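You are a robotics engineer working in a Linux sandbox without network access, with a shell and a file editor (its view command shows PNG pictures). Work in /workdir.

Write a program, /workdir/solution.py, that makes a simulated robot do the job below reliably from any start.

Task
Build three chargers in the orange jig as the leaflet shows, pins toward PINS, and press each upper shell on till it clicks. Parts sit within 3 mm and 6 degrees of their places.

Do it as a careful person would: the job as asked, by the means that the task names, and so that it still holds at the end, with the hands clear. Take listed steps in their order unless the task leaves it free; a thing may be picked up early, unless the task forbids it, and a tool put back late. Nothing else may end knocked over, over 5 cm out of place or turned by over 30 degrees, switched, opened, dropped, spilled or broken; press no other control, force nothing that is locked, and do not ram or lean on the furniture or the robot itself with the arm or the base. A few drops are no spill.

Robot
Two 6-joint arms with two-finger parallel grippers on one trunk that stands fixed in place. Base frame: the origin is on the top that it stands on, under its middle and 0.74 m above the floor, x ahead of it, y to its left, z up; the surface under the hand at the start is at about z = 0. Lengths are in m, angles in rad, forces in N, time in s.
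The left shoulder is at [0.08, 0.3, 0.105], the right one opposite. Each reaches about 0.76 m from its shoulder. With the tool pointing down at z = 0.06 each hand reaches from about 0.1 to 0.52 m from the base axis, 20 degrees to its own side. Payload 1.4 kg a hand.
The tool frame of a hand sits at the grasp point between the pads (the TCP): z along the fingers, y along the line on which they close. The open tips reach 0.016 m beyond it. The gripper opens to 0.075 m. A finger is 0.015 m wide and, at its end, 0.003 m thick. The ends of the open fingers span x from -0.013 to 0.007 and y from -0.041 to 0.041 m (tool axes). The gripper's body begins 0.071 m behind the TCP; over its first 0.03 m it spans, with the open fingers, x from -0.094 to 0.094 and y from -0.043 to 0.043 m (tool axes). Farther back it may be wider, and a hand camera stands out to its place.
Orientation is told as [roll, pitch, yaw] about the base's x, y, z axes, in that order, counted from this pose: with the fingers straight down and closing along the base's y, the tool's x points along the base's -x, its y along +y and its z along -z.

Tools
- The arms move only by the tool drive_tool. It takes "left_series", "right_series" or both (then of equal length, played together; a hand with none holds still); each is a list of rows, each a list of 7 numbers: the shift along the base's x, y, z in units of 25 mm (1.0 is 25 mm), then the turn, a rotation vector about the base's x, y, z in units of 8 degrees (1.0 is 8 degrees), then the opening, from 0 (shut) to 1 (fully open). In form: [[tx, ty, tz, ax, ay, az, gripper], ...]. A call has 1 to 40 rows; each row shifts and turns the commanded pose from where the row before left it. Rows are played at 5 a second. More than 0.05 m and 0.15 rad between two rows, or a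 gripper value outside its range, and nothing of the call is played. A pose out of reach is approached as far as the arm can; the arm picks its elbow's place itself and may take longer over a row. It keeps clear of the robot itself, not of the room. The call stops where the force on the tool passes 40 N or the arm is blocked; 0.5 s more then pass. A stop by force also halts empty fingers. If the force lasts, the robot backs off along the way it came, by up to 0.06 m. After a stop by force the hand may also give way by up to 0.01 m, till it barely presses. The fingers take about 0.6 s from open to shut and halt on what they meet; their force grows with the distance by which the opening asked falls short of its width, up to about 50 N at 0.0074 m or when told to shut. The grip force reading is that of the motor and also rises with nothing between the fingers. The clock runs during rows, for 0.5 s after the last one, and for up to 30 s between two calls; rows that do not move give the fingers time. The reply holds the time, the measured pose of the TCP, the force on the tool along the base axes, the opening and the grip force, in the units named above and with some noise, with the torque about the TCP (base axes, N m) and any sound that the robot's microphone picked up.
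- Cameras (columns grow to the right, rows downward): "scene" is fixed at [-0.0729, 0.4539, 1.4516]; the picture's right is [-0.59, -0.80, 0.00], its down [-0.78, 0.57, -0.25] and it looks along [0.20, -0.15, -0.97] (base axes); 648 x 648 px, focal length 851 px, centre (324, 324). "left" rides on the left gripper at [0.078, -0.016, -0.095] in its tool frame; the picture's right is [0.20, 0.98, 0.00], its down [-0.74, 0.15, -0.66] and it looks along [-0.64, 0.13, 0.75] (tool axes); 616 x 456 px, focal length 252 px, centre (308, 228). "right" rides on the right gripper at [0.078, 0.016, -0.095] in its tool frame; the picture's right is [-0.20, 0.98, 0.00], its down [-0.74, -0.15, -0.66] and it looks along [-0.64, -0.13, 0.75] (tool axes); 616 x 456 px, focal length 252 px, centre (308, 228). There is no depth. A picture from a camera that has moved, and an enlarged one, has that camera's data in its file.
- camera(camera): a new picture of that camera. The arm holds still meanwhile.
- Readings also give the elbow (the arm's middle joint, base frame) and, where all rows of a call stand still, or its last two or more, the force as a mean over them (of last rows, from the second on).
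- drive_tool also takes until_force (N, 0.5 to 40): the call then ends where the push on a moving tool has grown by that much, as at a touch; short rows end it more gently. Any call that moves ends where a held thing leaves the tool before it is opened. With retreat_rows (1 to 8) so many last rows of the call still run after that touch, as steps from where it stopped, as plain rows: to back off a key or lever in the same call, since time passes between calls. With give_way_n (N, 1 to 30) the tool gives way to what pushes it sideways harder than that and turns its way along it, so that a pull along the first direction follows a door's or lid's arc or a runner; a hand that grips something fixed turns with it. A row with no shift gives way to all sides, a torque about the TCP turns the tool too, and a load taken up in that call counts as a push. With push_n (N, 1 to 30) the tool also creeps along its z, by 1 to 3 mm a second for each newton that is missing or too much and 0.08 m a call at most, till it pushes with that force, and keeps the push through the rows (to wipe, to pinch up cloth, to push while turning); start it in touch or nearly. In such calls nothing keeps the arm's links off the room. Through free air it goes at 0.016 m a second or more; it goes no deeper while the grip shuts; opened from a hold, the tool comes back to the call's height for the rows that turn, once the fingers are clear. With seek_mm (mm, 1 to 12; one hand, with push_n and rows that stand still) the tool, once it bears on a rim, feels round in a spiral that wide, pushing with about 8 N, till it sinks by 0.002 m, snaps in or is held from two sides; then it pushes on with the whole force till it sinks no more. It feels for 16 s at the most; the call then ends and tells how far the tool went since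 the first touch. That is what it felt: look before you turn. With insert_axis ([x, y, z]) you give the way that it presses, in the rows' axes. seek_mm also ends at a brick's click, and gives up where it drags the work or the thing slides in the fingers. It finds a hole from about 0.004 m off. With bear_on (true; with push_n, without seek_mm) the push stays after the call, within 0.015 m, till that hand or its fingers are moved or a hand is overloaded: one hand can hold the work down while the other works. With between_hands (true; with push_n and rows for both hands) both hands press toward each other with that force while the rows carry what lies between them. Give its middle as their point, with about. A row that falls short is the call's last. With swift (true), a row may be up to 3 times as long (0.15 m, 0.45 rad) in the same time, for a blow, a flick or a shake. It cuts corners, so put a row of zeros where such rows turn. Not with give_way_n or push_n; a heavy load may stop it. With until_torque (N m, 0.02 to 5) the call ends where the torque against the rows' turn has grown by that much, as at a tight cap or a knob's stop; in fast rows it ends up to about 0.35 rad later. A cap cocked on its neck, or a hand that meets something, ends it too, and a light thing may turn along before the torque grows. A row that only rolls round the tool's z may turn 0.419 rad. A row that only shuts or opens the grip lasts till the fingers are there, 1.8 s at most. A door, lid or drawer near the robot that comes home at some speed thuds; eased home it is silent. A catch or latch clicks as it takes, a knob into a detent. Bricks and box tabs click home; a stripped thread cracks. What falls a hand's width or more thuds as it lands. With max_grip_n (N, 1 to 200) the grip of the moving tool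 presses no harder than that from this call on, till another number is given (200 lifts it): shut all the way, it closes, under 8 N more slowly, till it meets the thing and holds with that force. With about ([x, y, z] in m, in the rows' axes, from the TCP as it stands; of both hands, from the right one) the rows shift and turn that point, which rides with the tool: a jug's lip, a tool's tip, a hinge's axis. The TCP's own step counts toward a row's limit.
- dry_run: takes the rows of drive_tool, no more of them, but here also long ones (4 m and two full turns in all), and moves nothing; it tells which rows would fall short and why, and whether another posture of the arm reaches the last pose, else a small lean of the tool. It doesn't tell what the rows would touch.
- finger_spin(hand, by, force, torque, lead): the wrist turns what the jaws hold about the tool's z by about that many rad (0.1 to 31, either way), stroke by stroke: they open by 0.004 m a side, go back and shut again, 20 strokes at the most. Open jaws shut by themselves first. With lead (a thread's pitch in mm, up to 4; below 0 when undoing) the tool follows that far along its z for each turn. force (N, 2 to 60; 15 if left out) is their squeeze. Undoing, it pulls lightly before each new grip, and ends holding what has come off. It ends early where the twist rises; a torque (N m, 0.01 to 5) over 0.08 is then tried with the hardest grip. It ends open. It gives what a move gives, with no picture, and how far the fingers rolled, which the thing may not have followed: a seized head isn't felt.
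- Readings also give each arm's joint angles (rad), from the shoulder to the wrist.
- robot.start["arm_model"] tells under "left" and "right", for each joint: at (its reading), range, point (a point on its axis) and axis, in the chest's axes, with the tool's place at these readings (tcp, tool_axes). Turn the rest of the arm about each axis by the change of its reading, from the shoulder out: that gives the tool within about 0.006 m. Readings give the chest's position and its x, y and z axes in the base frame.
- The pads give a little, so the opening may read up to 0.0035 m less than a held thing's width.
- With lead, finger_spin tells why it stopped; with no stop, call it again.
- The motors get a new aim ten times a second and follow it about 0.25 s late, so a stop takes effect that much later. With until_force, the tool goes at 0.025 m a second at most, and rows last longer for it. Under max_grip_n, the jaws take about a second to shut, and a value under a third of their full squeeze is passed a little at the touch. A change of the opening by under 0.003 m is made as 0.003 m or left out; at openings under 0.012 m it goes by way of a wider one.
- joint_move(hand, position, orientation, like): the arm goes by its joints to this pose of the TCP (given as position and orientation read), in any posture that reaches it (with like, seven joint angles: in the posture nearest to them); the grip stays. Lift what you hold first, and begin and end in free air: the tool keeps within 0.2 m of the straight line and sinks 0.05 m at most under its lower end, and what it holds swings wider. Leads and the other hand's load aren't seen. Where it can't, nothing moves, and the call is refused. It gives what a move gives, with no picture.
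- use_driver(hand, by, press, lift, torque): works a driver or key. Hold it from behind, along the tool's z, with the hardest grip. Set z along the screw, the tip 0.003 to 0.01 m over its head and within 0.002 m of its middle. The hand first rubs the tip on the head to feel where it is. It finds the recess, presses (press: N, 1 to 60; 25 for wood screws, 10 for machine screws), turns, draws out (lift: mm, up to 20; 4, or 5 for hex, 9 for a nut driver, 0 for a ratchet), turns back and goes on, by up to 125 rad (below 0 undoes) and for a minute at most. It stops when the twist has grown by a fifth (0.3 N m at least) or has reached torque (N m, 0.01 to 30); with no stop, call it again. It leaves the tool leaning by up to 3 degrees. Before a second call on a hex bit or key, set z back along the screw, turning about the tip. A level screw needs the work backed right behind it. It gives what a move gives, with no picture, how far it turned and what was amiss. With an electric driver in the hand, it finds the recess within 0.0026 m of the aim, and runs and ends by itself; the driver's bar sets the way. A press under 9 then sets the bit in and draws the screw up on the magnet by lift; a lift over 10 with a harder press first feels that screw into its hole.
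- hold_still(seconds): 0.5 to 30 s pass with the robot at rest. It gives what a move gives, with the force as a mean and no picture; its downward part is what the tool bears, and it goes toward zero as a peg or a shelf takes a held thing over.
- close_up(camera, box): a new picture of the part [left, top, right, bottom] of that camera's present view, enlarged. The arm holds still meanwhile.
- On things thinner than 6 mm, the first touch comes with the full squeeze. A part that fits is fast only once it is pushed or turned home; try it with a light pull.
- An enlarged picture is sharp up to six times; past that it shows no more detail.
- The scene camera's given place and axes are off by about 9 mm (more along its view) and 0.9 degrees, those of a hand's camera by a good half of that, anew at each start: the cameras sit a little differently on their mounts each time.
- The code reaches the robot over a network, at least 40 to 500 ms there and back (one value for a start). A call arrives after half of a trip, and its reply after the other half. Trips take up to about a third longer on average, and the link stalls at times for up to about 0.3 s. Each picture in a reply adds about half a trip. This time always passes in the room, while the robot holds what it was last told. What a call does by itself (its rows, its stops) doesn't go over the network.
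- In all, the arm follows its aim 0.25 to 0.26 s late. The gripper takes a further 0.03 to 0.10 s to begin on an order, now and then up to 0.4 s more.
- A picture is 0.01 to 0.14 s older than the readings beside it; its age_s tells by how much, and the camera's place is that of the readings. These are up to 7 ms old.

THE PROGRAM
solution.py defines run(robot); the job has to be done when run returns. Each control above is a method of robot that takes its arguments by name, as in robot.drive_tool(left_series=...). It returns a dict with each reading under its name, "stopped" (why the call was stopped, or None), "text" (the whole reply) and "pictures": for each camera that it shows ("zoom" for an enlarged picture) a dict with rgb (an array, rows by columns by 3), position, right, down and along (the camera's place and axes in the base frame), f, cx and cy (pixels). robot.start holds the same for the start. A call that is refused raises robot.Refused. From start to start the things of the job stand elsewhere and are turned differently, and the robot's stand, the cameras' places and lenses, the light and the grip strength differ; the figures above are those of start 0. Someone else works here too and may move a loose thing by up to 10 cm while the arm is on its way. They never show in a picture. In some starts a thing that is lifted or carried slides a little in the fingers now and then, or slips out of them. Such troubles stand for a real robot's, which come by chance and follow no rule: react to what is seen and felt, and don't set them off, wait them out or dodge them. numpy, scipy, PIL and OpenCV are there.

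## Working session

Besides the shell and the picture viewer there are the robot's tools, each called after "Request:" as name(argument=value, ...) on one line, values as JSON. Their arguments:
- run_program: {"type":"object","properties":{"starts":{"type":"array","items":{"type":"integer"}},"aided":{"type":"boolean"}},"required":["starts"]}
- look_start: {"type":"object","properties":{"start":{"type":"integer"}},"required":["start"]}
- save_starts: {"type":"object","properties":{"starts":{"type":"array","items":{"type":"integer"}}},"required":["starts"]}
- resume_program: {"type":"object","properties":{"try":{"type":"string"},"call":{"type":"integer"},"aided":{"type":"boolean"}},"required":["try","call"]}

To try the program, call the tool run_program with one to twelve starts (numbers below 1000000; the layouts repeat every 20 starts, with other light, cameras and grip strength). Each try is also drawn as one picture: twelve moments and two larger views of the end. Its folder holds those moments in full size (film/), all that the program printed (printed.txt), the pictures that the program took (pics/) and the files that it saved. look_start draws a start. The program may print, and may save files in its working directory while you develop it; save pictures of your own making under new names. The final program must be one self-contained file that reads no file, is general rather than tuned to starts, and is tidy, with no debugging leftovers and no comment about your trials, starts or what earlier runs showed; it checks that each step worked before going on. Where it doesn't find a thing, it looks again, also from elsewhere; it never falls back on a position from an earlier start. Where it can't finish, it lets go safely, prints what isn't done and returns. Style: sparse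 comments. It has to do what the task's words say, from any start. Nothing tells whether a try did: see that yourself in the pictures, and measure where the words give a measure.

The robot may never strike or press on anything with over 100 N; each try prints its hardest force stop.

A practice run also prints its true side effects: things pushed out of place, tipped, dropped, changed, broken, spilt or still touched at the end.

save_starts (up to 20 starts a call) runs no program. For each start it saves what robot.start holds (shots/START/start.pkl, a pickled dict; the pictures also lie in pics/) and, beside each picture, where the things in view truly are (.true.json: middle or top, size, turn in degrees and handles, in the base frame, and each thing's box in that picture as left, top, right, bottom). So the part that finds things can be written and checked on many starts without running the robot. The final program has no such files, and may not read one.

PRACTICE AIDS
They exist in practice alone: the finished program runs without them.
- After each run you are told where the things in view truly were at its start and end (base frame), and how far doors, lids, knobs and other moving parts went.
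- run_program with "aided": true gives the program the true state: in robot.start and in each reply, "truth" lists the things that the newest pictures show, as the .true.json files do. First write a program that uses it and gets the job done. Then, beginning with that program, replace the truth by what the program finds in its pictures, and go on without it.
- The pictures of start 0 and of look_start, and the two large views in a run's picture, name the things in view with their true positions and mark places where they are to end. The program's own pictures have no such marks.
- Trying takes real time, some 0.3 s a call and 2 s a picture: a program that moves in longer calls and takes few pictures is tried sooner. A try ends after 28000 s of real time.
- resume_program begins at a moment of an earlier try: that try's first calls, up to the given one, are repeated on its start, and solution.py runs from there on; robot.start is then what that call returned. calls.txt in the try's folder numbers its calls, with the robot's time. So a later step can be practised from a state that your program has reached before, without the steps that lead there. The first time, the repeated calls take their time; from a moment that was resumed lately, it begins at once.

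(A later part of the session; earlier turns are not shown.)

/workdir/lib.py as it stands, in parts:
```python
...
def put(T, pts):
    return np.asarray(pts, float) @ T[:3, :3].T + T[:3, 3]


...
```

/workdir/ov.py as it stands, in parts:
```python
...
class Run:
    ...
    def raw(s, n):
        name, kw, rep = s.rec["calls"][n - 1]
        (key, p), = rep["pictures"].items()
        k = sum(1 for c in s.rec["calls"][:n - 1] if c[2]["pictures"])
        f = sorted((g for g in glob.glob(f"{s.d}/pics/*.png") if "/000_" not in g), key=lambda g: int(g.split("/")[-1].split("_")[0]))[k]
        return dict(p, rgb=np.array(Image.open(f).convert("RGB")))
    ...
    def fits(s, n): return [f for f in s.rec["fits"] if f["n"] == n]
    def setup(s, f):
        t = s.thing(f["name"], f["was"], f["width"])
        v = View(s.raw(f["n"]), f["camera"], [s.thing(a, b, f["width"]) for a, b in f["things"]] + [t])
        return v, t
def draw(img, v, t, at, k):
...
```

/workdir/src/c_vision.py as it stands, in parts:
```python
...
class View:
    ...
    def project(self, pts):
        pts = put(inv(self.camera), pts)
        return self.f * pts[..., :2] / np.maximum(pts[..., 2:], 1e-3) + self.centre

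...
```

Request:
run_program(starts=[27,28,45,46,29,30])

```text
start 27: the program ran to its end; ended at 99 s after 43 calls; force stops 0; side effects: none; picture: runs/013_start27/film.png
truly, at the start (base frame, m): lower shell middle [0.26, 0.256, 0.009], turned -72.0 degrees; charger board middle [0.372, 0.292, 0.013], turned -72.0 degrees; pin block middle [0.39, -0.158, 0.014], turned -100.0 degrees; port block middle [0.439, 0.314, 0.014], turned -72.0 degrees; heat shield middle [0.455, -0.169, 0.013], turned -100.0 degrees; lower shell middle [0.237, 0.328, 0.009], turned -72.0 degrees; charger board middle [0.349, 0.365, 0.013], turned -72.0 degrees; pin block middle [0.377, -0.233, 0.014], turned -100.0 degrees; port block middle [0.416, 0.386, 0.014], turned -72.0 degrees; heat shield middle [0.442, -0.244, 0.013], turned -100.0 degrees; lower shell middle [0.213, 0.4, 0.009], turned -72.0 degrees; charger board middle [0.325, 0.437, 0.013], turned -72.0 degrees; pin block middle [0.365, -0.308, 0.014], turned -100.0 degrees; port block middle [0.392, 0.459, 0.014], turned -72.0 degrees; heat shield middle [0.429, -0.319, 0.013], turned -100.0 degrees; upper shell middle [0.287, -0.141, 0.013], turned -100.0 degrees
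truly, at the end (base frame, m): lower shell middle [0.26, 0.256, 0.009], turned -72.0 degrees; charger board middle [0.372, 0.292, 0.013], turned -72.0 degrees; pin block middle [0.39, -0.158, 0.014], turned -100.0 degrees; port block middle [0.439, 0.314, 0.014], turned -72.0 degrees; heat shield middle [0.455, -0.169, 0.013], turned -100.0 degrees; lower shell middle [0.305, 0.05, 0.017], turned -90.0 degrees; charger board middle [0.349, 0.365, 0.013], turned -72.0 degrees; pin block middle [0.377, -0.233, 0.014], turned -100.0 degrees; port block middle [0.416, 0.386, 0.014], turned -72.0 degrees; heat shield middle [0.442, -0.244, 0.013], turned -100.0 degrees; lower shell middle [0.213, 0.4, 0.009], turned -72.0 degrees; charger board middle [0.325, 0.437, 0.013], turned -72.0 degrees; pin block middle [0.365, -0.308, 0.014], turned -100.0 degrees; port block middle [0.392, 0.459, 0.014], turned -72.0 degrees; heat shield middle [0.429, -0.319, 0.013], turned -100.0 degrees; upper shell middle [0.287, -0.141, 0.013], turned -100.0 degrees
the arm was stopped: stopped in row 7 (left hand): the held thing left the tool; the commanded pose is now the measured one; trying again
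Not done: the arm was stopped: stopped in row 7 (left hand): the held thing left the tool; the commanded pose is now the measured one
real 103 s, cpu 6 s

start 28: the program ran to its end; ended at 373 s after 233 calls; force stops 0; side effects: case board is still touched; picture: runs/013_start28/film.png
truly, at the start (base frame, m): lower shell middle [0.222, 0.354, 0.009], turned -98.0 degrees; charger board middle [0.338, 0.338, 0.013], turned -98.0 degrees; pin block middle [0.29, -0.038, 0.014], turned -87.0 degrees; port block middle [0.408, 0.329, 0.014], turned -98.0 degrees; heat shield middle [0.355, -0.034, 0.013], turned -87.0 degrees; lower shell middle [0.232, 0.43, 0.009], turned -98.0 degrees; charger board middle [0.349, 0.414, 0.013], turned -98.0 degrees; pin block middle [0.294, -0.114, 0.014], turned -87.0 degrees; port block middle [0.419, 0.404, 0.014], turned -98.0 degrees; heat shield middle [0.36, -0.11, 0.013], turned -87.0 degrees; lower shell middle [0.242, 0.505, 0.009], turned -98.0 degrees; charger board middle [0.359, 0.489, 0.013], turned -98.0 degrees; pin block middle [0.299, -0.19, 0.014], turned -87.0 degrees; port block middle [0.429, 0.48, 0.014], turned -98.0 degrees; heat shield middle [0.364, -0.186, 0.013], turned -87.0 degrees; upper shell middle [0.186, -0.044, 0.013], turned -87.0 degrees
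truly, at the end (base frame, m): lower shell middle [0.305, 0.072, 0.017], turned -90.0 degrees; charger board middle [0.306, 0.065, 0.116], turned -137.0 degrees; pin block middle [0.29, -0.038, 0.014], turned -87.0 degrees; port block middle [0.408, 0.329, 0.014], turned -98.0 degrees; heat shield middle [0.355, -0.034, 0.013], turned -87.0 degrees; lower shell middle [0.305, 0.15, 0.017], turned -90.0 degrees; charger board middle [0.306, 0.149, 0.023], turned -90.0 degrees; pin block middle [0.294, -0.114, 0.014], turned -87.0 degrees; heat shield middle [0.36, -0.11, 0.013], turned -87.0 degrees; lower shell middle [0.305, 0.228, 0.017], turned -90.0 degrees; pin block middle [0.299, -0.19, 0.014], turned -87.0 degrees; heat shield middle [0.364, -0.186, 0.013], turned -87.0 degrees; upper shell middle [0.186, -0.044, 0.013], turned -87.0 degrees; upper shell middle [0.19, -0.12, 0.013], turned -87.0 degrees; upper shell middle [0.195, -0.196, 0.013], turned -87.0 degrees; grey kitting tray middle [0.265, -0.116, 0.005], turned -87.0 degrees
the board isn't where it was; trying again
the board won't go into its seat; trying again
Not done: the board won't go into its seat
real 482 s, cpu 24 s

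start 45: the program ran to its end; ended at 564 s after 292 calls; force stops 0; side effects: none; picture: runs/013_start45/film.png
truly, at the start (base frame, m): lower shell middle [0.248, 0.189, 0.009], turned -96.0 degrees; charger board middle [0.365, 0.177, 0.013], turned -96.0 degrees; pin block middle [0.312, -0.296, 0.014], turned -86.0 degrees; port block middle [0.436, 0.17, 0.014], turned -96.0 degrees; heat shield middle [0.377, -0.291, 0.013], turned -86.0 degrees; lower shell middle [0.255, 0.264, 0.009], turned -96.0 degrees; charger board middle [0.373, 0.253, 0.013], turned -96.0 degrees; pin block middle [0.318, -0.372, 0.014], turned -86.0 degrees; port block middle [0.443, 0.246, 0.014], turned -96.0 degrees; heat shield middle [0.383, -0.367, 0.013], turned -86.0 degrees; lower shell middle [0.263, 0.34, 0.009], turned -96.0 degrees; charger board middle [0.38, 0.328, 0.013], turned -96.0 degrees; pin block middle [0.324, -0.448, 0.014], turned -86.0 degrees; port block middle [0.451, 0.321, 0.014], turned -96.0 degrees; heat shield middle [0.389, -0.443, 0.013], turned -86.0 degrees; upper shell middle [0.208, -0.304, 0.013], turned -86.0 degrees
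truly, at the end (base frame, m): lower shell middle [0.151, 0.056, 0.005], turned -92.0 degrees; charger board middle [0.365, 0.177, 0.013], turned -96.0 degrees; port block middle [0.436, 0.17, 0.014], turned -96.0 degrees; heat shield middle [0.377, -0.291, 0.013], turned -86.0 degrees; lower shell middle [0.305, -0.05, 0.017], turned -90.0 degrees; charger board middle [0.373, 0.253, 0.013], turned -96.0 degrees; port block middle [0.443, 0.246, 0.014], turned -96.0 degrees; lower shell middle [0.305, 0.028, 0.017], turned -90.0 degrees; charger board middle [0.38, 0.328, 0.013], turned -96.0 degrees; pin block middle [0.324, -0.448, 0.014], turned -86.0 degrees; port block middle [0.451, 0.321, 0.014], turned -96.0 degrees; upper shell middle [0.208, -0.304, 0.013], turned -86.0 degrees; upper shell middle [0.214, -0.38, 0.013], turned -86.0 degrees; upper shell middle [0.219, -0.456, 0.013], turned -86.0 degrees; load stick middle [0.263, 0.492, 0.033], turned 90.0 degrees; load stick middle [0.314, 0.492, 0.033], turned 90.0 degrees
the fingers didn't get down beside the lower shell; trying again
no way was found to bring the lower shell within reach; trying again
no way was found to bring the lower shell within reach; trying again
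no way was found to bring the lower shell within reach; trying again
no way was found to bring the lower shell within reach; trying again
no way was found to bring the lower shell within reach; trying again
no way was found to bring the lower shell within reach; trying again
no way was found to bring the lower shell within reach; trying again
no way was found to bring the lower shell within reach; trying again
no way was found to bring the lower shell within reach; trying again
no way was found to bring the lower shell within reach; trying again
Not done: not every lower shell is in its place
real 608 s, cpu 18 s

start 46: the program ran to its end; ended at 249 s after 151 calls; force stops 1, the hardest at 40 N; side effects: case board is still touched; picture: runs/013_start46/film.png
truly, at the start (base frame, m): lower shell middle [0.231, 0.453, 0.009], turned -95.0 degrees; charger board middle [0.349, 0.443, 0.013], turned -95.0 degrees; pin block middle [0.308, 0.055, 0.014], turned -105.0 degrees; port block middle [0.419, 0.437, 0.014], turned -95.0 degrees; heat shield middle [0.371, 0.038, 0.013], turned -105.0 degrees; lower shell middle [0.238, 0.529, 0.009], turned -95.0 degrees; charger board middle [0.355, 0.519, 0.013], turned -95.0 degrees; pin block middle [0.288, -0.018, 0.014], turned -105.0 degrees; port block middle [0.426, 0.513, 0.014], turned -95.0 degrees; heat shield middle [0.351, -0.035, 0.013], turned -105.0 degrees; lower shell middle [0.244, 0.604, 0.009], turned -95.0 degrees; charger board middle [0.362, 0.595, 0.013], turned -95.0 degrees; pin block middle [0.268, -0.091, 0.014], turned -105.0 degrees; port block middle [0.432, 0.589, 0.014], turned -95.0 degrees; heat shield middle [0.331, -0.108, 0.013], turned -105.0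 degrees; upper shell middle [0.207, 0.083, 0.013], turned -105.0 degrees
truly, at the end (base frame, m): lower shell middle [0.305, 0.172, 0.017], turned -90.0 degrees; charger board middle [0.349, 0.443, 0.013], turned -95.0 degrees; pin block middle [0.308, 0.055, 0.014], turned -105.0 degrees; port block middle [0.419, 0.437, 0.014], turned -95.0 degrees; heat shield middle [0.371, 0.038, 0.013], turned -105.0 degrees; lower shell middle [0.306, 0.25, 0.017], turned -90.0 degrees; charger board middle [0.328, 0.253, 0.104], turned -102.0 degrees; pin block middle [0.288, -0.018, 0.014], turned -105.0 degrees; port block middle [0.426, 0.513, 0.014], turned -95.0 degrees; heat shield middle [0.351, -0.035, 0.013], turned -105.0 degrees; lower shell middle [0.305, 0.328, 0.017], turned -90.0 degrees; charger board middle [0.362, 0.595, 0.013], turned -95.0 degrees; pin block middle [0.268, -0.091, 0.014], turned -105.0 degrees; port block middle [0.432, 0.589, 0.014], turned -95.0 degrees; heat shield middle [0.331, -0.108, 0.013], turned -105.0 degrees; upper shell middle [0.207, 0.083, 0.013], turned -105.0 degrees
the arm was stopped: stopped in row 20 (left hand): the force on the tool passed its limit at 40 N (the readings are from after the stop); the commanded pose is now the measured one; trying again
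Not done: the arm was stopped: stopped in row 20 (left hand): the force on the tool passed its limit at 40 N (the readings are from after the stop); the commanded pose is now the measured one
real 322 s, cpu 16 s

start 29: the program ran to its end; ended at 589 s after 444 calls; force stops 0; side effects: case pins is still touched; picture: runs/013_start29/film.png
truly, at the start (base frame, m): lower shell middle [0.247, 0.296, 0.009], turned -102.0 degrees; charger board middle [0.362, 0.271, 0.013], turned -102.0 degrees; pin block middle [0.327, -0.168, 0.014], turned -73.0 degrees; port block middle [0.432, 0.257, 0.014], turned -102.0 degrees; heat shield middle [0.39, -0.149, 0.013], turned -73.0 degrees; lower shell middle [0.263, 0.37, 0.009], turned -102.0 degrees; charger board middle [0.378, 0.346, 0.013], turned -102.0 degrees; pin block middle [0.35, -0.241, 0.014], turned -73.0 degrees; port block middle [0.447, 0.331, 0.014], turned -102.0 degrees; heat shield middle [0.412, -0.221, 0.013], turned -73.0 degrees; lower shell middle [0.278, 0.444, 0.009], turned -102.0 degrees; charger board middle [0.394, 0.42, 0.013], turned -102.0 degrees; pin block middle [0.372, -0.313, 0.014], turned -73.0 degrees; port block middle [0.463, 0.406, 0.014], turned -102.0 degrees; heat shield middle [0.435, -0.294, 0.013], turned -73.0 degrees; upper shell middle [0.228, -0.199, 0.013], turned -73.0 degrees
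truly, at the end (base frame, m): lower shell middle [0.305, -0.028, 0.017], turned -90.0 degrees; charger board middle [0.306, -0.028, 0.023], turned -91.0 degrees; pin block middle [0.327, -0.168, 0.014], turned -73.0 degrees; port block middle [0.432, 0.257, 0.014], turned -102.0 degrees; heat shield middle [0.39, -0.149, 0.013], turned -73.0 degrees; lower shell middle [0.305, 0.05, 0.017], turned -90.0 degrees; charger board middle [0.306, 0.049, 0.023], turned -90.0 degrees; pin block middle [0.35, -0.241, 0.014], turned -73.0 degrees; port block middle [0.447, 0.331, 0.014], turned -102.0 degrees; heat shield middle [0.412, -0.221, 0.013], turned -73.0 degrees; lower shell middle [0.305, 0.128, 0.017], turned -90.0 degrees; charger board middle [0.305, 0.128, 0.023], turned -90.0 degrees; pin block middle [0.315, -0.058, 0.118], turned -50.0 degrees; port block middle [0.463, 0.406, 0.014], turned -102.0 degrees; heat shield middle [0.435, -0.294, 0.013], turned -73.0 degrees; upper shell middle [0.228, -0.199, 0.013], turned -73.0 degrees
the pin block won't go into its seat; trying again
Not done: the pin block won't go into its seat
real 817 s, cpu 31 s

start 30: the program ran to its end; ended at 663 s after 410 calls; force stops 0; side effects: case pins is still touched; picture: runs/013_start30/film.png
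truly, at the start (base frame, m): lower shell middle [0.225, 0.288, 0.009], turned -95.0 degrees; charger board middle [0.343, 0.278, 0.013], turned -95.0 degrees; pin block middle [0.395, -0.196, 0.014], turned -107.0 degrees; port block middle [0.413, 0.272, 0.014], turned -95.0 degrees; heat shield middle [0.458, -0.215, 0.013], turned -107.0 degrees; lower shell middle [0.232, 0.363, 0.009], turned -95.0 degrees; charger board middle [0.349, 0.354, 0.013], turned -95.0 degrees; pin block middle [0.374, -0.269, 0.014], turned -107.0 degrees; port block middle [0.42, 0.348, 0.014], turned -95.0 degrees; heat shield middle [0.436, -0.287, 0.013], turned -107.0 degrees; lower shell middle [0.238, 0.439, 0.009], turned -95.0 degrees; charger board middle [0.356, 0.429, 0.013], turned -95.0 degrees; pin block middle [0.352, -0.342, 0.014], turned -107.0 degrees; port block middle [0.426, 0.424, 0.014], turned -95.0 degrees; heat shield middle [0.415, -0.36, 0.013], turned -107.0 degrees; upper shell middle [0.295, -0.166, 0.013], turned -107.0 degrees
truly, at the end (base frame, m): lower shell middle [0.305, -0.028, 0.017], turned -90.0 degrees; charger board middle [0.306, -0.027, 0.023], turned -90.0 degrees; pin block middle [0.361, -0.028, 0.024], turned -90.0 degrees; heat shield middle [0.458, -0.215, 0.013], turned -107.0 degrees; lower shell middle [0.305, 0.05, 0.017], turned -90.0 degrees; charger board middle [0.305, 0.049, 0.023], turned -90.0 degrees; pin block middle [0.361, 0.05, 0.024], turned -90.0 degrees; heat shield middle [0.436, -0.287, 0.013], turned -107.0 degrees; lower shell middle [0.305, 0.128, 0.017], turned -90.0 degrees; charger board middle [0.305, 0.127, 0.023], turned -90.0 degrees; pin block middle [0.202, 0.054, 0.114], turned -17.0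 degrees; port block middle [0.426, 0.424, 0.014], turned -95.0 degrees; heat shield middle [0.415, -0.36, 0.013], turned -107.0 degrees; upper shell middle [0.295, -0.166, 0.013], turned -107.0 degrees; upper shell middle [0.273, -0.239, 0.013], turned -107.0 degrees; upper shell middle [0.252, -0.312, 0.013], turned -107.0 degrees
the pin block isn't where it was; trying again
the pin block isn't where it was; trying again
the pin block isn't where it was; trying again
the pin block doesn't show in the fingers; trying again
Not done: the pin block doesn't show in the fingers
real 829 s, cpu 33 s
```

```bash
cd /workdir && tail -14 runs/013_start27/log.txt | cut -c1-200; echo; echo == 46; tail -16 runs/013_start46/log.txt | cut -c1-200; echo == 45; grep -n -B14 "didn't get down" runs/013_start45/log.txt | cut -c1-200
```

```text
  32     86   bay 1 lower shell off -0.6 2.2 23.8 -13 -40 -1 grip 0.0 -0.1 -5.5 -17 41 1
  33     87    l move3 111111 at [312.2  60.5  54.9] miss -0.3 -0.7 0.4 -4 4 -4 | dq [-0.  2. -4.  2. -5. -4.] sag [-1.  2. -4.  1. -0.  0.] F [-2.5, 3.3, -0.9] w 45.1
  34     89    l move0 000010 at [311.4  60.3  54.8] miss 0.3 -0.4 0.1 -3 1 2 | dq [-1.  0. -1. -1. -3.  1.] sag [-1.  2. -4.  1. -1.  0.] F [-2.0, 2.4, -1.0] w 45.1
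  35     90    l move0 000001 at [311.2  59.8  54.9] miss 0.2 0.3 -0.1 0 2 -3 | dq [-1.  2. -2.  2. -1. -4.] sag [-1.  2. -4.  1. -1. -1.] F [-0.9, 1.5, -1.1] w 45.1
  36     91    l move0 000001 at [311.3  59.6  54.9] miss -0.0 0.4 0.0 -0 0 0 | dq [-1. -1.  2. -1. -0. -1.] sag [-1.  2. -4.  1. -1. -1.] F [-1.1, 1.2, -0.1] w 45.1
  37     92    l move0 000010 at [311.8  60.1  54.8] miss -0.2 -0.2 0.1 -1 0 -1 | dq [ 0. -1.  0. -0. -1. -1.] sag [-1.  2. -4.  1. -1. -1.] F [-2.7, 2.3, -1.1] w 45.1
  38     94     fit #38 jig 0.90/341 at [312.12  60.74  12.42] d 0.1 0.7 0.4 0 4 1
  38     94     fit #38 lower shell 0.75/328 at [311.87  59.46  29.77] d 0.1 0.1 -0.3 5 -2 -3
  38     94   bay 1 lower shell off -0.1 -0.5 17.8 11 -11 1 grip 0.0 -0.1 -5.7 -12 43 -2
  39     95    l move0 010011 at [311.   59.1  51.4] miss 0.4 0.6 -0.4 1 -1 -4 | dq [-1.  0.  1. -1.  2. -5.] sag [-1.  2. -4.  1. -1. -1.] F [-1.6, 1.7, 0.1] w 45.1
  40     98   TEXT ['stopped in row 7 (left hand): the held thing left the tool; the commanded pose is now the measured one'] stopped in row 7 (left hand): the held thing left the tool; the commanded 
  40     98 PRINT the arm was stopped: stopped in row 7 (left hand): the held thing left the tool; the commanded pose is now the measured one; trying again
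  42    101    l move12 111111 at [313.1  57.2 135.2] miss -0.0 1.0 -0.2 4 -1 2 | dq [-1. -1.  3.  0.  3.  1.] sag [-1.  2. -3.  1. -0. -1.] F [-2.9, 2.4, -0.5] w 0.0
  43    103 PRINT Not done: the arm was stopped: stopped in row 7 (left hand): the held thing left the tool; the commanded pose is now the measured one

== 46
 144    300    l move8 111111 at [297.5 241.8  42.9] miss 1.5 -0.8 -10.6 -0 4 3 | dq [  0.  25.   8. -29.  -2.   2.] sag [ -2.  24.  11. -62.  26.   2.] F [6.8, -1.0, 11.4] w 17.6
 145    301     fit #145 jig 0.90/310 at [300.46 243.06  10.56] d 0.5 -0.9 -1.4 -0 -2 -3
 145    301     fit #145 board 0.45/170 at [297.45 245.69  23.25] d -0.5 -0.1 0.3 -3 40 2
 145    301     best #145 board 0.48/169 at [296.85 246.68  18.77] d -1.1 0.9 -4.2 -6 93 -1
 145    301   bay 1 board off -3.1 2.7 4.8 -5 92 -0 grip -4.7 -1.1 2.2 -147 378 -71
 145    301   SEATED False -3.1 2.7 4.8 -5 92 -0
 146    305    l move6 111111 at [296.1 243.2  48.1] miss 1.6 -3.3 7.0 -15 -3 8 | dq [  1.  -7. -23.  23. -16.   2.] sag [ -2.  24.  11. -62.  26.   2.] F [3.5, -1.0, 1.1] w 17.6
 147    307     fit #147 jig 0.92/291 at [298.81 243.85  13.24] d -1.2 -0.1 1.2 -0 3 1
 147    307     fit #147 board 0.40/167 at [300.25 247.41  21.87] d 0.8 -0.1 0.7 2 -38 2
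 147    307     best #147 board 0.52/121 at [306.54 248.13  25.48] d 7.1 0.8 4.3 -5 -502 -14
 147    307   bay 1 board off 6.5 4.1 11.5 7 -501 -27 grip -8.9 -2.0 4.6 -167 880 -48
 148    315   TEXT ['stops so far: 1, the hardest at 40 N', 'stopped in row 20 (left hand): the force on the tool passed its limit at 40 N (the readings are from after the stop); the commanded pose is
 148    315 PRINT the arm was stopped: stopped in row 20 (left hand): the force on the tool passed its limit at 40 N (the readings are from after the stop); the commanded pose is now the measured one;
 150    321   TEXT ['stops so far: 1, the hardest at 40 N'] None
 150    321    l move12 111111 at [316.3 245.5 123.4] miss -15.3 -1.6 11.3 -18 49 -8 | dq [  1. -14. -23.  83. -27.  -6.] sag [ -1.  20.   6. -58.  22.   0.] F [3.0, -1.2, 1.3] w 17.4
 151    322 PRINT Not done: the arm was stopped: stopped in row 20 (left hand): the force on the tool passed its limit at 40 N (the readings are from after the stop); the commanded pose is now the mea
== 45
117-  77    179    r open 62 -> 62.6 0.0
118-  79    187    r move42 111111 at [152.9  36.6  47.2] miss -0.9 0.3 0.8 5 -2 -5 | dq [ 2. -6.  6. -4. -1.  7.] sag [-0.  2. -2. -1. -1.  0.] F [0.7, -0.4, 2.5] w 62.6
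119-  80    188     best #80 lower shell 0.84/312 at [152.3   42.54   4.45] d 0.4 5.6 4.4 24 -18 3137
120-  82    197    r move55 111111 at [ 77.3 -56.9  45.7] miss -1.1 1.1 -0.9 4 -1 1 | dq [ 6.  1.  4. -8. -0.  4.] sag [ 1.  2. -1. -4. -1.  2.] F [1.5, 1.7, -0.5] w 62.6
121-  83    199     best #83 lower shell 0.87/223 at [148.98  43.85   2.72] d 3.2 -3.6 2.5 -1 -5 -0
122-  84    201    r move2 111111 at [ 75.9 -55.8  45.7] miss 0.1 0.3 -0.4 1 -2 -0 | dq [ 1.  1.  1. -3.  2.  2.] sag [ 2.  2. -0. -4. -1.  2.] F [0.2, -2.1, -1.9] w 62.6
123-  85    202     best #85 lower shell 0.87/225 at [150.69  41.89   0.19] d 0.6 -0.3 -0.1 1 -3 1
124-  86    204    r move2 111111 at [ 76.3 -52.1  47. ] miss -0.3 -2.9 -1.5 -5 -1 -2 | dq [ 0. -6. 11. -0.  2.  3.] sag [ 2.  0.  3. -5. -0.  3.] F [-0.2, -3.9, -1.1] w 62.6
125-  87    206    r move8 111111 at [ 75.7 -56.9  16.4] miss 0.3 1.4 0.4 6 -3 -2 | dq [ 2. -2.  0. -5.  1.  4.] sag [ 2. -0.  3. -6.  0.  4.] F [-0.8, -0.3, 2.4] w 62.6
126-  88    208   TEXT ['right hand out of reach, approached as far as the arm can: row 1 (row 1: joint 6 at its end (1 is at the shoulder); short by 0.004 m and 0.14 rad)'] None
127-  88    208    r move0 110111 at [ 75.7 -56.9  16.4] miss 81.9 -17.0 -1.5 -93 87 -2484 | dq [ -69.   -7.    0.  -61.  -93. 2421.] sag [ -2.  -2.   3. -11.  -4.   9.] F [0.6, -0.6, 2.8] w 62.6
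128-  89    209    r move0 110111 at [ 76.9 -56.9  16.5] miss 80.7 -17.0 -1.6 -94 84 -2479 | dq [ -64.   -8.    2.  -63.  -92. 2421.] sag [ -7.  -5.   3. -15.  -9.  13.] F [-0.6, 1.3, 2.0] w 62.6
129-  90    210    r move0 110111 at [ 76.7 -56.1  16.5] miss 80.5 -17.4 -1.6 -113 101 -2472 | dq [ -57.    2.  -11.  -46.  -83. 2423.] sag [-11.  -4.   3. -20. -13.  18.] F [0.4, -1.3, 0.3] w 62.6
130-  91    211    r move0 110111 at [ 77.1 -56.1  16.5] miss 79.2 -17.1 -1.9 -95 104 -2471 | dq [ -45.   -6.    0.  -60.  -73. 2433.] sag [-16.  -6.   3. -24. -18.  22.] F [-0.5, 0.1, 1.7] w 62.6
131:  91    211 PRINT the fingers didn't get down beside the lower shell; trying again
```

```bash
cd /workdir && for s in 28 29 30; do echo == $s; grep -E "SEATED|PRINT|INSERT|STOPOVER" runs/013_start$s/log.txt | cut -c1-100 | awk '{printf "%s | ", $0; if (NR%3==0) print ""}' | tr -s ' '; echo; done
```

```text
== 28
 30 83 INSERT left 0 | 38 104 SEATED True 0.3 -0.3 1.1 -2 2 1 | 41 108 SEATED True 0.3 -0.5 1.2 -20 7 -1 | 
 48 122 INSERT left 1 | 61 150 SEATED True -0.7 -0.4 1.2 -2 3 0 | 64 156 SEATED True -0.7 -0.5 1.3 -22 6 -1 | 
 71 171 INSERT left 2 | 87 204 SEATED True 0.3 -0.4 1.3 -2 3 -0 | 90 209 SEATED True 0.3 -0.5 1.2 -16 7 -1 | 
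 97 232 INSERT left 1 | 114 268 SEATED False 4.4 0.1 4.6 -3 -111 -1 | 122 283 SEATED True 0.8 -0.9 1.2 -1 -4 -2 | 
 125 289 SEATED True 0.5 -1.2 2.0 -8 -10 -5 | 128 295 PRINT the board isn't where it was; trying again | 136 309 INSERT left 2 | 
 164 362 SEATED False 3.2 -0.1 3.6 -2 -78 -2 | 196 411 SEATED False 0.5 -1.6 6.5 -15 -63 -14 | 210 435 SEATED False 0.3 -1.1 4.5 -23 -5 -17 | 
 229 470 SEATED False 2.9 0.4 3.7 -4 -82 -3 | 230 473 PRINT the board won't go into its seat; trying again | 233 482 PRINT Not done: the board won't go into its seat | 

== 29
 30 80 INSERT left 0 | 41 105 SEATED True 0.2 -0.1 1.1 -6 4 1 | 44 109 SEATED True 0.3 -0.1 1.1 -21 5 -1 | 
 49 120 INSERT left 1 | 58 141 SEATED True 0.1 -0.4 1.0 -1 2 0 | 61 146 SEATED True -0.0 -0.6 1.1 -17 5 -1 | 
 69 162 INSERT left 2 | 90 203 SEATED True 0.2 0.1 0.8 -9 2 4 | 93 208 SEATED True 0.1 -0.0 1.2 -15 5 4 | 
 100 225 INSERT left 2 | 129 279 SEATED False 2.6 0.6 5.4 -5 -49 4 | 158 323 SEATED False 1.5 -1.1 6.1 -13 -26 -15 | 
 183 365 SEATED False -0.6 1.0 4.6 6 27 7 | 206 402 SEATED True 0.8 0.0 1.0 -6 -13 -8 | 209 406 SEATED True 0.9 0.1 1.1 -0 -9 -5 | 
 216 421 INSERT left 1 | 247 477 SEATED False -1.0 -1.3 5.4 -26 1 5 | 281 526 SEATED False 2.2 0.1 3.5 -1 -77 1 | 
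 304 564 SEATED True 0.9 -1.0 2.0 2 -23 3 | 307 568 SEATED True 1.1 -1.0 1.6 -3 -34 -2 | 317 585 INSERT left 0 | 
 335 621 SEATED False 2.1 -0.6 4.5 -17 -81 2 | 352 648 SEATED True -0.8 0.2 1.9 -9 -4 1 | 355 652 SEATED True -0.4 0.3 1.6 -2 -8 -6 | 
 367 687 INSERT right 2 | 393 733 SEATED False 2.5 -0.1 -0.2 12 -60 -2 | 412 763 SEATED False 2.4 0.4 -0.1 7 -52 -2 | 
 428 787 SEATED False 2.7 0.1 -0.3 5 -77 2 | 440 807 SEATED False 2.2 -0.1 0.0 7 -47 -3 | 441 810 PRINT the pin block won't go into its seat; trying again | 
 444 817 PRINT Not done: the pin block won't go into its seat | 
== 30
 30 82 INSERT left 0 | 45 113 SEATED True 0.1 -0.3 1.2 -9 3 -1 | 48 117 SEATED True 0.1 -0.3 1.2 -15 5 0 | 
 53 128 INSERT left 1 | 62 154 SEATED True -0.3 -0.4 1.4 2 4 -2 | 65 158 SEATED True -0.4 -0.4 1.3 -12 5 -2 | 
 70 171 INSERT left 2 | 79 194 SEATED True 0.1 0.0 1.4 -5 2 -1 | 82 199 SEATED True 0.0 0.1 1.2 -9 4 -1 | 
 87 216 INSERT left 0 | 117 273 SEATED False 4.8 0.0 7.7 -5 -178 1 | 136 307 SEATED True 1.3 -0.9 0.4 -5 -7 -1 | 
 139 312 SEATED True 1.0 -0.8 0.1 8 -8 1 | 144 322 INSERT left 1 | 166 365 SEATED True 0.2 -1.0 1.6 -6 0 -3 | 
 169 371 SEATED True 0.9 -0.9 0.9 -2 -9 2 | 174 383 INSERT left 2 | 196 423 SEATED False 0.7 -0.9 5.2 -12 -74 -3 | 
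 229 479 SEATED True 0.2 1.0 2.0 -4 2 -1 | 232 484 SEATED True 0.7 1.0 1.6 -5 -8 4 | 240 513 PRINT the pin block isn't where it was; trying again | 
 250 531 INSERT right 2 | 260 551 SEATED False 2.5 0.2 -0.9 10 -69 2 | 281 583 SEATED True 2.1 0.6 -0.4 9 -68 -2 | 
 284 587 SEATED True 1.7 0.7 -0.1 17 -65 -0 | 287 594 PRINT the pin block isn't where it was; trying again | 296 612 INSERT right 1 | 
 325 663 SEATED False 3.1 -0.4 -0.5 15 -57 2 | 355 713 SEATED False 1.4 2.7 7.7 16 -6 1 | 383 760 SEATED True 0.3 0.1 0.8 4 -24 3 | 
 386 764 SEATED True -0.2 0.1 1.2 11 -26 -1 | 386 765 STOPOVER pin block[336.57 1.51 4. ] | 392 783 PRINT the pin block isn't where it was; trying again | 
 393 785 STOPOVER pin block[ 314.23 -361.27 4. ] | 407 820 PRINT the pin block doesn't show in the fingers; trying again | 410 829 PRINT Not done: the pin block doesn't show in the fingers | 
```

```bash
cd /workdir && awk '$1>=93 && $1<=135' runs/013_start29/log.txt | cut -c1-175 | grep -v "fit #.* jig" | sed 's/ | dq/ dq/' | tr -s ' '
```

```text
 93 208 bay 2 lower shell off 0.2 0.1 0.8 -9 2 4
 93 208 fit #93 lower shell 0.82/291 at [322.84 -21.98 13.16] d -0.1 -0.1 0.3 -6 3 0
 93 208 SEATED True 0.1 -0.0 1.2 -15 5 4
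 93 208 STOCK board 3 
 93 208 best #25 board 0.92/38 at [404.35 434.33 1.4 ] d 7.0 5.5 -2.6 -1 9 -180
 93 208 best #25 board 0.92/49 at [391.62 358.58 1.09] d 11.1 2.8 -2.9 -3 -1 -181
 93 208 best #25 board 0.90/30 at [376.57 283.58 3.47] d 9.6 4.9 -0.5 -1 -10 -177
 93 209 best #25 board 0.92/38 at [404.19 434.27 1.53] d 12.0 4.6 -2.5 -1 10 -179
 93 209 best #25 board 0.57/44 at [358.09 274.12 1.12] d -5.7 2.2 -2.9 11 -19 -1745
 93 209 best #25 board 0.58/50 at [262.84 630.21 -1.95] d 2.4 18.8 -5.9 3 15 1597
 93 209 best #25 board 0.38/63 at [313.14 354.3 -0.83] d 14.3 -0.0 -4.8 2 3 -1851
 93 209 best #25 board 0.53/80 at [259.81 377.99 11.24] d -9.5 -0.3 7.2 9 -19 -186
 93 210 best #25 board 0.38/83 at [265.13 306.78 6.31] d 7.6 2.9 2.3 -2 0 -174
 93 210 best #25 board 0.87/36 at [285.94 455.09 4.5 ] d 4.0 8.4 0.5 0 41 2965
 93 210 best #25 board 0.77/35 at [549.25 173.53 4.77] d 11.4 -5.6 0.8 17 -12 1757
 93 210 PICK left board[376.57 283.58 4. ] 
 94 213 l open 34 -> 35.5 0.1
 95 217 l move27 111111 at [369.6 281.2 53.6] miss -0.5 0.6 -1.6 3 7 -6 dq [ 0. 6. 0. 1. 2. -6.] sag [ 0. -3. -3. 2. 1. 0.] F [-0.7, -0.8, 1.4] w 35.5
 96 219 best #96 board 0.78/308 at [369.75 282.33 2.42] d -6.5 -2.4 -1.6 11 -7 7
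 97 220 l move2 111111 at [360.5 278.3 51.6] miss -0.3 0.9 0.2 5 -1 4 dq [-0. -1. 1. 0. 5. 3.] sag [-0. -3. -2. 3. 3. 1.] F [2.7, -0.4, -0.2] w 35.5
 98 222 best #98 board 0.82/292 at [368.63 279.72 3.74] d 1.1 -1.1 -0.1 4 0 -3
 99 223 l move5 111111 at [360.2 277.4 31.8] miss 0.3 -0.4 -0.4 -1 2 -5 dq [ 1. 3. -2. 0. -2. -4.] sag [ 0. -2. -3. 3. 2. 0.] F [-0.6, 1.4, 2.1] w 35.5
 100 225 l open 0 -> 17.4 15.8
 100 225 INSERT left 2
 101 234 l move27 111111 at [315.1 -25.4 65.2] miss -0.1 0.2 -1.3 -0 6 8 dq [-2. 2. 2. -0. -5. 6.] sag [-1. -2. -2. 2. 1. 2.] F [0.3, 0.1, 1.0] w 17.4
 102 236 fit #102 board 0.54/153 at [324.44 -20.91 35.64] d -1.5 -0.2 0.8 -9 9 -3
 102 236 best #102 board 0.62/153 at [322.6 -21.22 36.09] d -3.3 -0.4 1.2 -19 82 12
 102 236 bay 2 board off -0.1 0.7 22.1 -13 68 7 grip -0.2 -0.1 1.1 -19 -79 12
 103 239 l move6 111111 at [316.3 -24.6 52.7] miss -0.3 -0.7 -1.5 -1 -3 -1 dq [ 2. -0. 6. -8. 2. 1.] sag [ 0. -2. -0. -0. 1. 2.] F [4.3, -3.2, 1.9] w 17.4
 104 241 l move0 010001 at [316.1 -24.1 52.3] miss 0.0 -0.9 -0.8 -1 -2 4 dq [ 1. 2. 0. -3. 1. 5.] sag [ 0. -1. -0. -0. 1. 4.] F [-0.6, 1.8, -0.9] w 17.4
 105 243 l move0 000111 at [316.5 -25.3 52.6] miss -0.2 0.1 -0.3 1 -1 -4 dq [ 1. -0. 2. -1. 1. -3.] sag [ 0. -1. -0. -0. 2. 3.] F [-1.7, 2.1, -0.9] w 17.4
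 106 244 l move0 010000 at [316.7 -25.2 51.5] miss -0.3 0.1 -0.3 6 4 -2 dq [ 1. 7. -9. 9. 0. -1.] sag [ 0. 0. -0. -0. 2. 3.] F [-0.6, 1.4, 0.0] w 17.4
 107 245 fit #107 board 0.60/220 at [322.83 -22.77 24.52] d 0.3 -0.1 -0.2 -4 2 -14
 107 246 best #107 board 0.65/215 at [323.46 -22.74 23.72] d 1.0 -0.1 -1.0 -4 2 -27
 107 246 bay 2 board off 0.7 -0.8 9.7 -9 8 -25 grip 0.8 -0.3 0.2 -24 -81 -15
 108 247 l move0 000111 at [316. -25.8 51.4] miss -0.7 0.5 -0.2 2 -1 -3 dq [ 2. -3. 5. -2. 2. -2.] sag [ 0. 0. -0. -1. 2. 2.] F [0.5, -0.5, 0.1] w 17.4
 109 249 l move0 000011 at [315.3 -26.2 51.5] miss 0.4 0.7 -0.0 4 -1 4 dq [-1. 1. -2. 3. 3. 3.] sag [ 0. 0. -0. -1. 3. 3.] F [0.1, -0.7, 0.1] w 17.4
 110 250 l move0 000111 at [315.4 -24.2 51.4] miss -0.1 -1.1 0.1 -5 -2 -1 dq [ 1. -2. 3. -6. -1. 1.] sag [ 0. 0. -0. -3. 3. 3.] F [-2.0, 2.5, -1.4] w 17.4
 111 252 l move0 000110 at [316.3 -26.2 51. ] miss -0.7 0.9 0.4 4 6 -0 dq [-1. 2. -4. 8. -2. -1.] sag [ 0. 0. -0. -0. 2. 3.] F [-0.7, 2.2, -1.2] w 17.4
 112 253 l move0 000100 at [315.7 -25. 50.6] miss -0.3 -0.2 0.5 -1 -1 -0 dq [ 1. -1. 0. -0. 0. 0.] sag [ 0. 0. -0. -0. 2. 3.] F [-0.3, 0.6, 0.0] w 17.4
 113 255 l move0 010011 at [315.1 -24.8 51.4] miss 0.4 -0.6 0.7 -1 -5 4 dq [ 1. -2. -1. -1. 3. 5.] sag [ 0. -0. -0. -0. 3. 5.] F [0.5, -0.3, -0.7] w 17.4
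 114 256 fit #114 board 0.57/216 at [322. -21.5 23.04] d 0.3 0.5 -0.2 16 -8 18
 114 256 best #114 board 0.58/213 at [322.01 -21.53 23.06] d 0.3 0.4 -0.2 16 -7 15
 114 256 bay 2 board off -0.7 0.4 9.1 10 10 8 grip 1.0 -0.1 -0.1 -8 -74 -1
 115 257 l move0 010001 at [315.5 -25.3 51. ] miss -0.8 0.0 1.9 0 -0 -5 dq [ 2. -3. -3. 5. -0. -3.] sag [ 0. -1. -0. -0. 3. 4.] F [2.7, -3.7, 1.1] w 17.4
 116 258 l move0 010011 at [314.8 -25.2 51.1] miss 0.3 -0.3 1.4 -3 3 -4 dq [-2. 1. -7. 5. -4. -5.] sag [ 0. -1. -0. -0. 2. 2.] F [2.2, -3.9, -0.1] w 17.4
 117 260 l move0 010000 at [314.7 -25.2 51.1] miss 0.2 -0.2 1.5 -3 -2 0 dq [-0. -3. -0. 0. -0. -0.] sag [ 0. -2. -0. -0. 2. 2.] F [2.8, -4.6, 0.5] w 17.4
 118 262 l move0 010000 at [315.1 -25.1 51.3] miss -0.3 -0.2 1.3 -1 -0 0 dq [ 1. -2. -2. 3. -0. 1.] sag [ 0. -2. -0. -0. 2. 2.] F [3.4, -3.7, 0.5] w 17.4
 119 263 fit #119 board 0.69/193 at [322.11 -21.66 23.98] d -0.3 -0.0 0.3 -1 0 10
 119 263 best #119 board 0.69/217 at [322.39 -22.53 23.2 ] d -0.1 -0.9 -0.5 -42 16 -31
 119 263 bay 2 board off -0.4 -0.6 9.2 -38 20 -27 grip 1.3 -0.7 -0.3 -50 -91 -30
 120 265 l move0 110111 at [314.2 -25.8 51.9] miss -0.0 0.4 0.6 1 -1 -3 dq [ 0. -1. -1. 2. 1. -3.] sag [ 0. -2. -0. 0. 2. 1.] F [4.4, -4.2, 0.1] w 17.4
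 121 266 l move0 000001 at [314.4 -25.3 51.6] miss -0.2 -0.2 0.3 1 -2 -1 dq [ 2. -0. -1. 1. 2. 0.] sag [ 0. -2. -0. 0. 2. 2.] F [1.5, -1.7, 0.2] w 17.4
 122 267 l move0 000001 at [314.7 -25.2 51.5] miss -0.3 -0.1 0.1 -0 2 -3 dq [ 0. 0. -1. 1. -2. -3.] sag [ 0. -2. -0. 0. 2. 1.] F [0.5, 0.4, -0.3] w 17.4
 123 268 l move0 000011 at [314.2 -25.4 51.5] miss 0.2 -0.0 0.0 -1 0 2 dq [-1. -0. 0. -1. -1. 1.] sag [ 0. -2. -0. 0. 2. 1.] F [0.4, 0.4, -0.7] w 17.4
 124 270 l move0 000001 at [314.5 -25.3 51.5] miss -0.3 -0.1 -0.0 -0 -0 -1 dq [ 1. -0. 1. -0. -0. -0.] sag [ 0. -2. -0. 0. 2. 1.] F [0.5, 0.4, 0.1] w 17.4
 125 271 l move0 000001 at [314.7 -25.3 51.5] miss -0.2 -0.1 -0.0 -0 1 -3 dq [ 0. 0. -0. -0. -1. -3.] sag [ 0. -2. -0. 0. 2. -0.] F [0.4, 0.2, 0.5] w 17.4
 126 272 fit #126 board 0.56/221 at [322.71 -20.9 26.8 ] d -1.2 0.2 2.9 29 -57 27
 126 273 best #126 board 0.51/216 at [325.07 -20.82 24.82] d 1.2 0.2 0.9 3 -91 25
 126 273 bay 2 board off 0.0 1.0 12.8 11 -66 34 grip -1.3 0.1 2.1 -21 -34 -3
 127 274 l move0 110111 at [317.9 -23.6 46.4] miss -0.8 -0.9 -0.7 2 3 1 dq [ 2. 5. -5. 4. -1. 3.] sag [ 0. -2. -0. 0. 2. -0.] F [-5.4, 4.4, 0.2] w 17.4
 128 277 l move6 111111 at [317.1 -25.2 45.8] miss 0.1 0.0 -9.3 12 9 3 dq [ -0. 21. 4. -10. 0. 3.] sag [ 0. -2. -0. 0. 2. -0.] F [-2.6, 1.8, 3.3] w 17.4
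 129 279 fit #129 board 0.62/214 at [325.31 -21.24 19.36] d 1.8 0.5 -1.6 7 -38 6
 129 279 best #129 board 0.60/212 at [325.2 -21.25 19.45] d 1.7 0.5 -1.5 7 -38 4
 129 279 bay 2 board off 2.6 0.6 5.4 -5 -49 4 grip -0.4 -0.2 0.2 -14 5 3
 129 279 SEATED False 2.6 0.6 5.4 -5 -49 4
 130 282 l move4 111111 at [316.3 -25.4 56. ] miss 0.0 -0.0 1.1 0 2 -3 dq [-0. 2. -7. 6. -1. -3.] sag [ 0. -2. -0. 0. 2. -0.] F [-3.7, 3.7, -0.8] w 17.4
 131 283 fit #131 board 0.64/195 at [322.08 -23.2 28.3 ] d -0.1 0.2 0.2 23 4 -10
 131 283 best #131 board 0.70/193 at [320.04 -23.5 29.02] d -2.1 -0.1 0.9 11 74 6
 131 283 bay 2 board off -2.7 -1.5 15.0 10 70 6 grip -0.6 0.2 1.5 -3 -70 9
 132 287 l move6 111111 at [316.1 -25.2 49.2] miss 0.4 0.2 1.6 2 -3 2 dq [ 0. -1. -6. 6. 3. 2.] sag [ 0. -3. -2. 2. 3. 0.] F [-0.1, -0.5, -2.0] w 17.4
 133 288 l move0 010011 at [316.9 -24.9 50.1] miss -0.3 -0.1 0.5 3 -1 3 dq [ 2. 0. -3. 4. 3. 5.] sag [ 0. -3. -2. 2. 4. 2.] F [1.2, -2.6, -1.3] w 17.4
 134 290 fit #134 board 0.57/196 at [324.66 -21.13 23.53] d 1.5 0.0 -0.0 10 -59 -16
 134 290 best #134 board 0.68/190 at [324.2 -20.89 22.16] d 1.0 0.3 -1.4 11 19 0
 134 290 bay 2 board off 1.5 1.0 8.2 6 22 -4 grip 0.9 0.2 0.2 8 -88 9
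 135 292 l move0 110000 at [315.4 -25.1 50.4] miss 0.3 -0.4 1.5 -4 -4 1 dq [-0. -4. 1. -2. 0. 1.] sag [ 0. -4. -2. 2. 4. 2.] F [2.0, -1.0, -0.4] w 17.4
```

```bash
cd /workdir && grep "bay 2 board" runs/013_start29/log.txt | awk '{printf "%s ", $1}'; python ov.py 013_start29 102 126 129 206
```

```text
102 107 114 119 126 129 131 134 141 148 155 158 160 163 170 173 180 183 185 188 194 198 203 206 209 
```

View /workdir/tmp/ov.png

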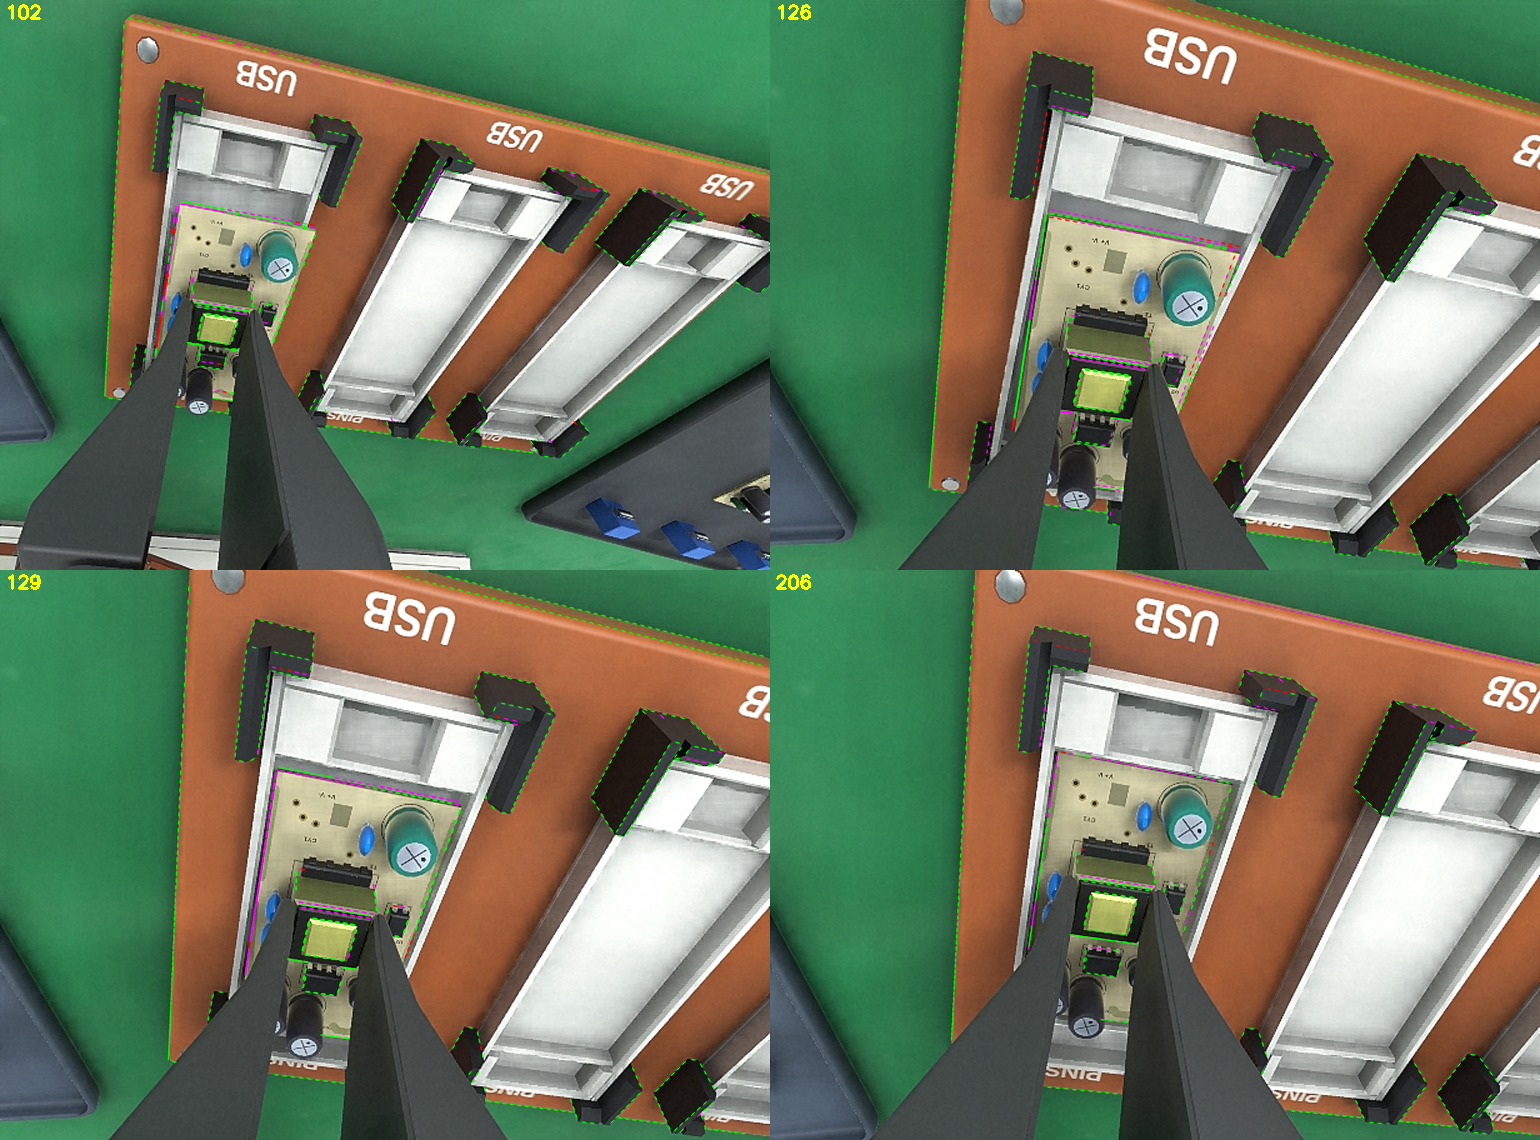

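```bash
cd /workdir && grep "bay . pin block" runs/013_start29/log.txt | head -8 | cut -c1-120; cat > crop.py <<'EOF'
"""python crop.py run:n[:r] ... : crops round the last-fitted part, with overlay unless :r -> tmp/ov.png"""
from ov import *
outs = []; S = 500 if len(sys.argv) > 3 else 740
for a in sys.argv[1:]:
    d, n, *flag = a.split(":"); r = Run(d); n = int(n)
    f = [f for f in r.fits(n) if f["name"] != "jig"][-1]; v, t = r.setup(f)
    uv = v.project(put(f["at"], t.shape.pts)); c = (uv.min(0) + uv.max(0)) / 2; h = np.ptp(uv, axis=0).max() / 2 * 1.15 + 12
    k = S / (2 * h); img = cv2.resize(r.raw(n)["rgb"], None, fx=k, fy=k, interpolation=cv2.INTER_CUBIC)
    if not flag: draw(img, v, t, f["at"], k)
    img = cv2.getRectSubPix(img, (S, S), tuple(map(float, c * k)))
    cv2.putText(img, a, (5, 18), 0, 0.5, (255, 255, 0), 1); outs.append(img)
cols = min(3, len(outs)); outs += [outs[0] * 0] * (-len(outs) % cols)
Image.fromarray(np.vstack([np.hstack(outs[i:i + cols]) for i in range(0, len(outs), cols)])).save("tmp/ov.png")
EOF
python crop.py 013_start29:107:r 013_start29:107 013_start30:166 013_start29:369:r 013_start29:393:r 013_start29:393
```

```text
 369    697   bay 2 pin block off 3.0 2.3 19.7 -7 -16 11 grip -0.1 0.0 -0.3 6 10 5
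 372    702   bay 2 pin block off -1.6 1.0 10.5 -3 -4 -6 grip -0.4 0.0 0.1 11 13 7
 376    708   bay 2 pin block off 0.0 0.6 12.4 -5 -3 -11 grip -0.6 0.0 0.3 15 11 9
 383    718   bay 2 pin block off -0.2 0.8 11.8 -4 7 -1 grip -0.8 0.0 0.6 16 12 7
 390    728   bay 2 pin block off 1.0 -0.1 12.5 1 14 16 grip -0.6 0.1 0.3 17 11 9
 393    733   bay 2 pin block off 2.5 -0.1 -0.2 12 -60 -2 grip -0.2 0.3 -0.8 21 72 13
 395    738   bay 2 pin block off 0.3 1.2 16.0 -3 35 4 grip -0.5 0.1 -0.2 15 30 14
 403    749   bay 2 pin block off -1.1 -0.0 9.5 7 31 -2 grip -0.3 0.1 -0.2 14 11 10
```

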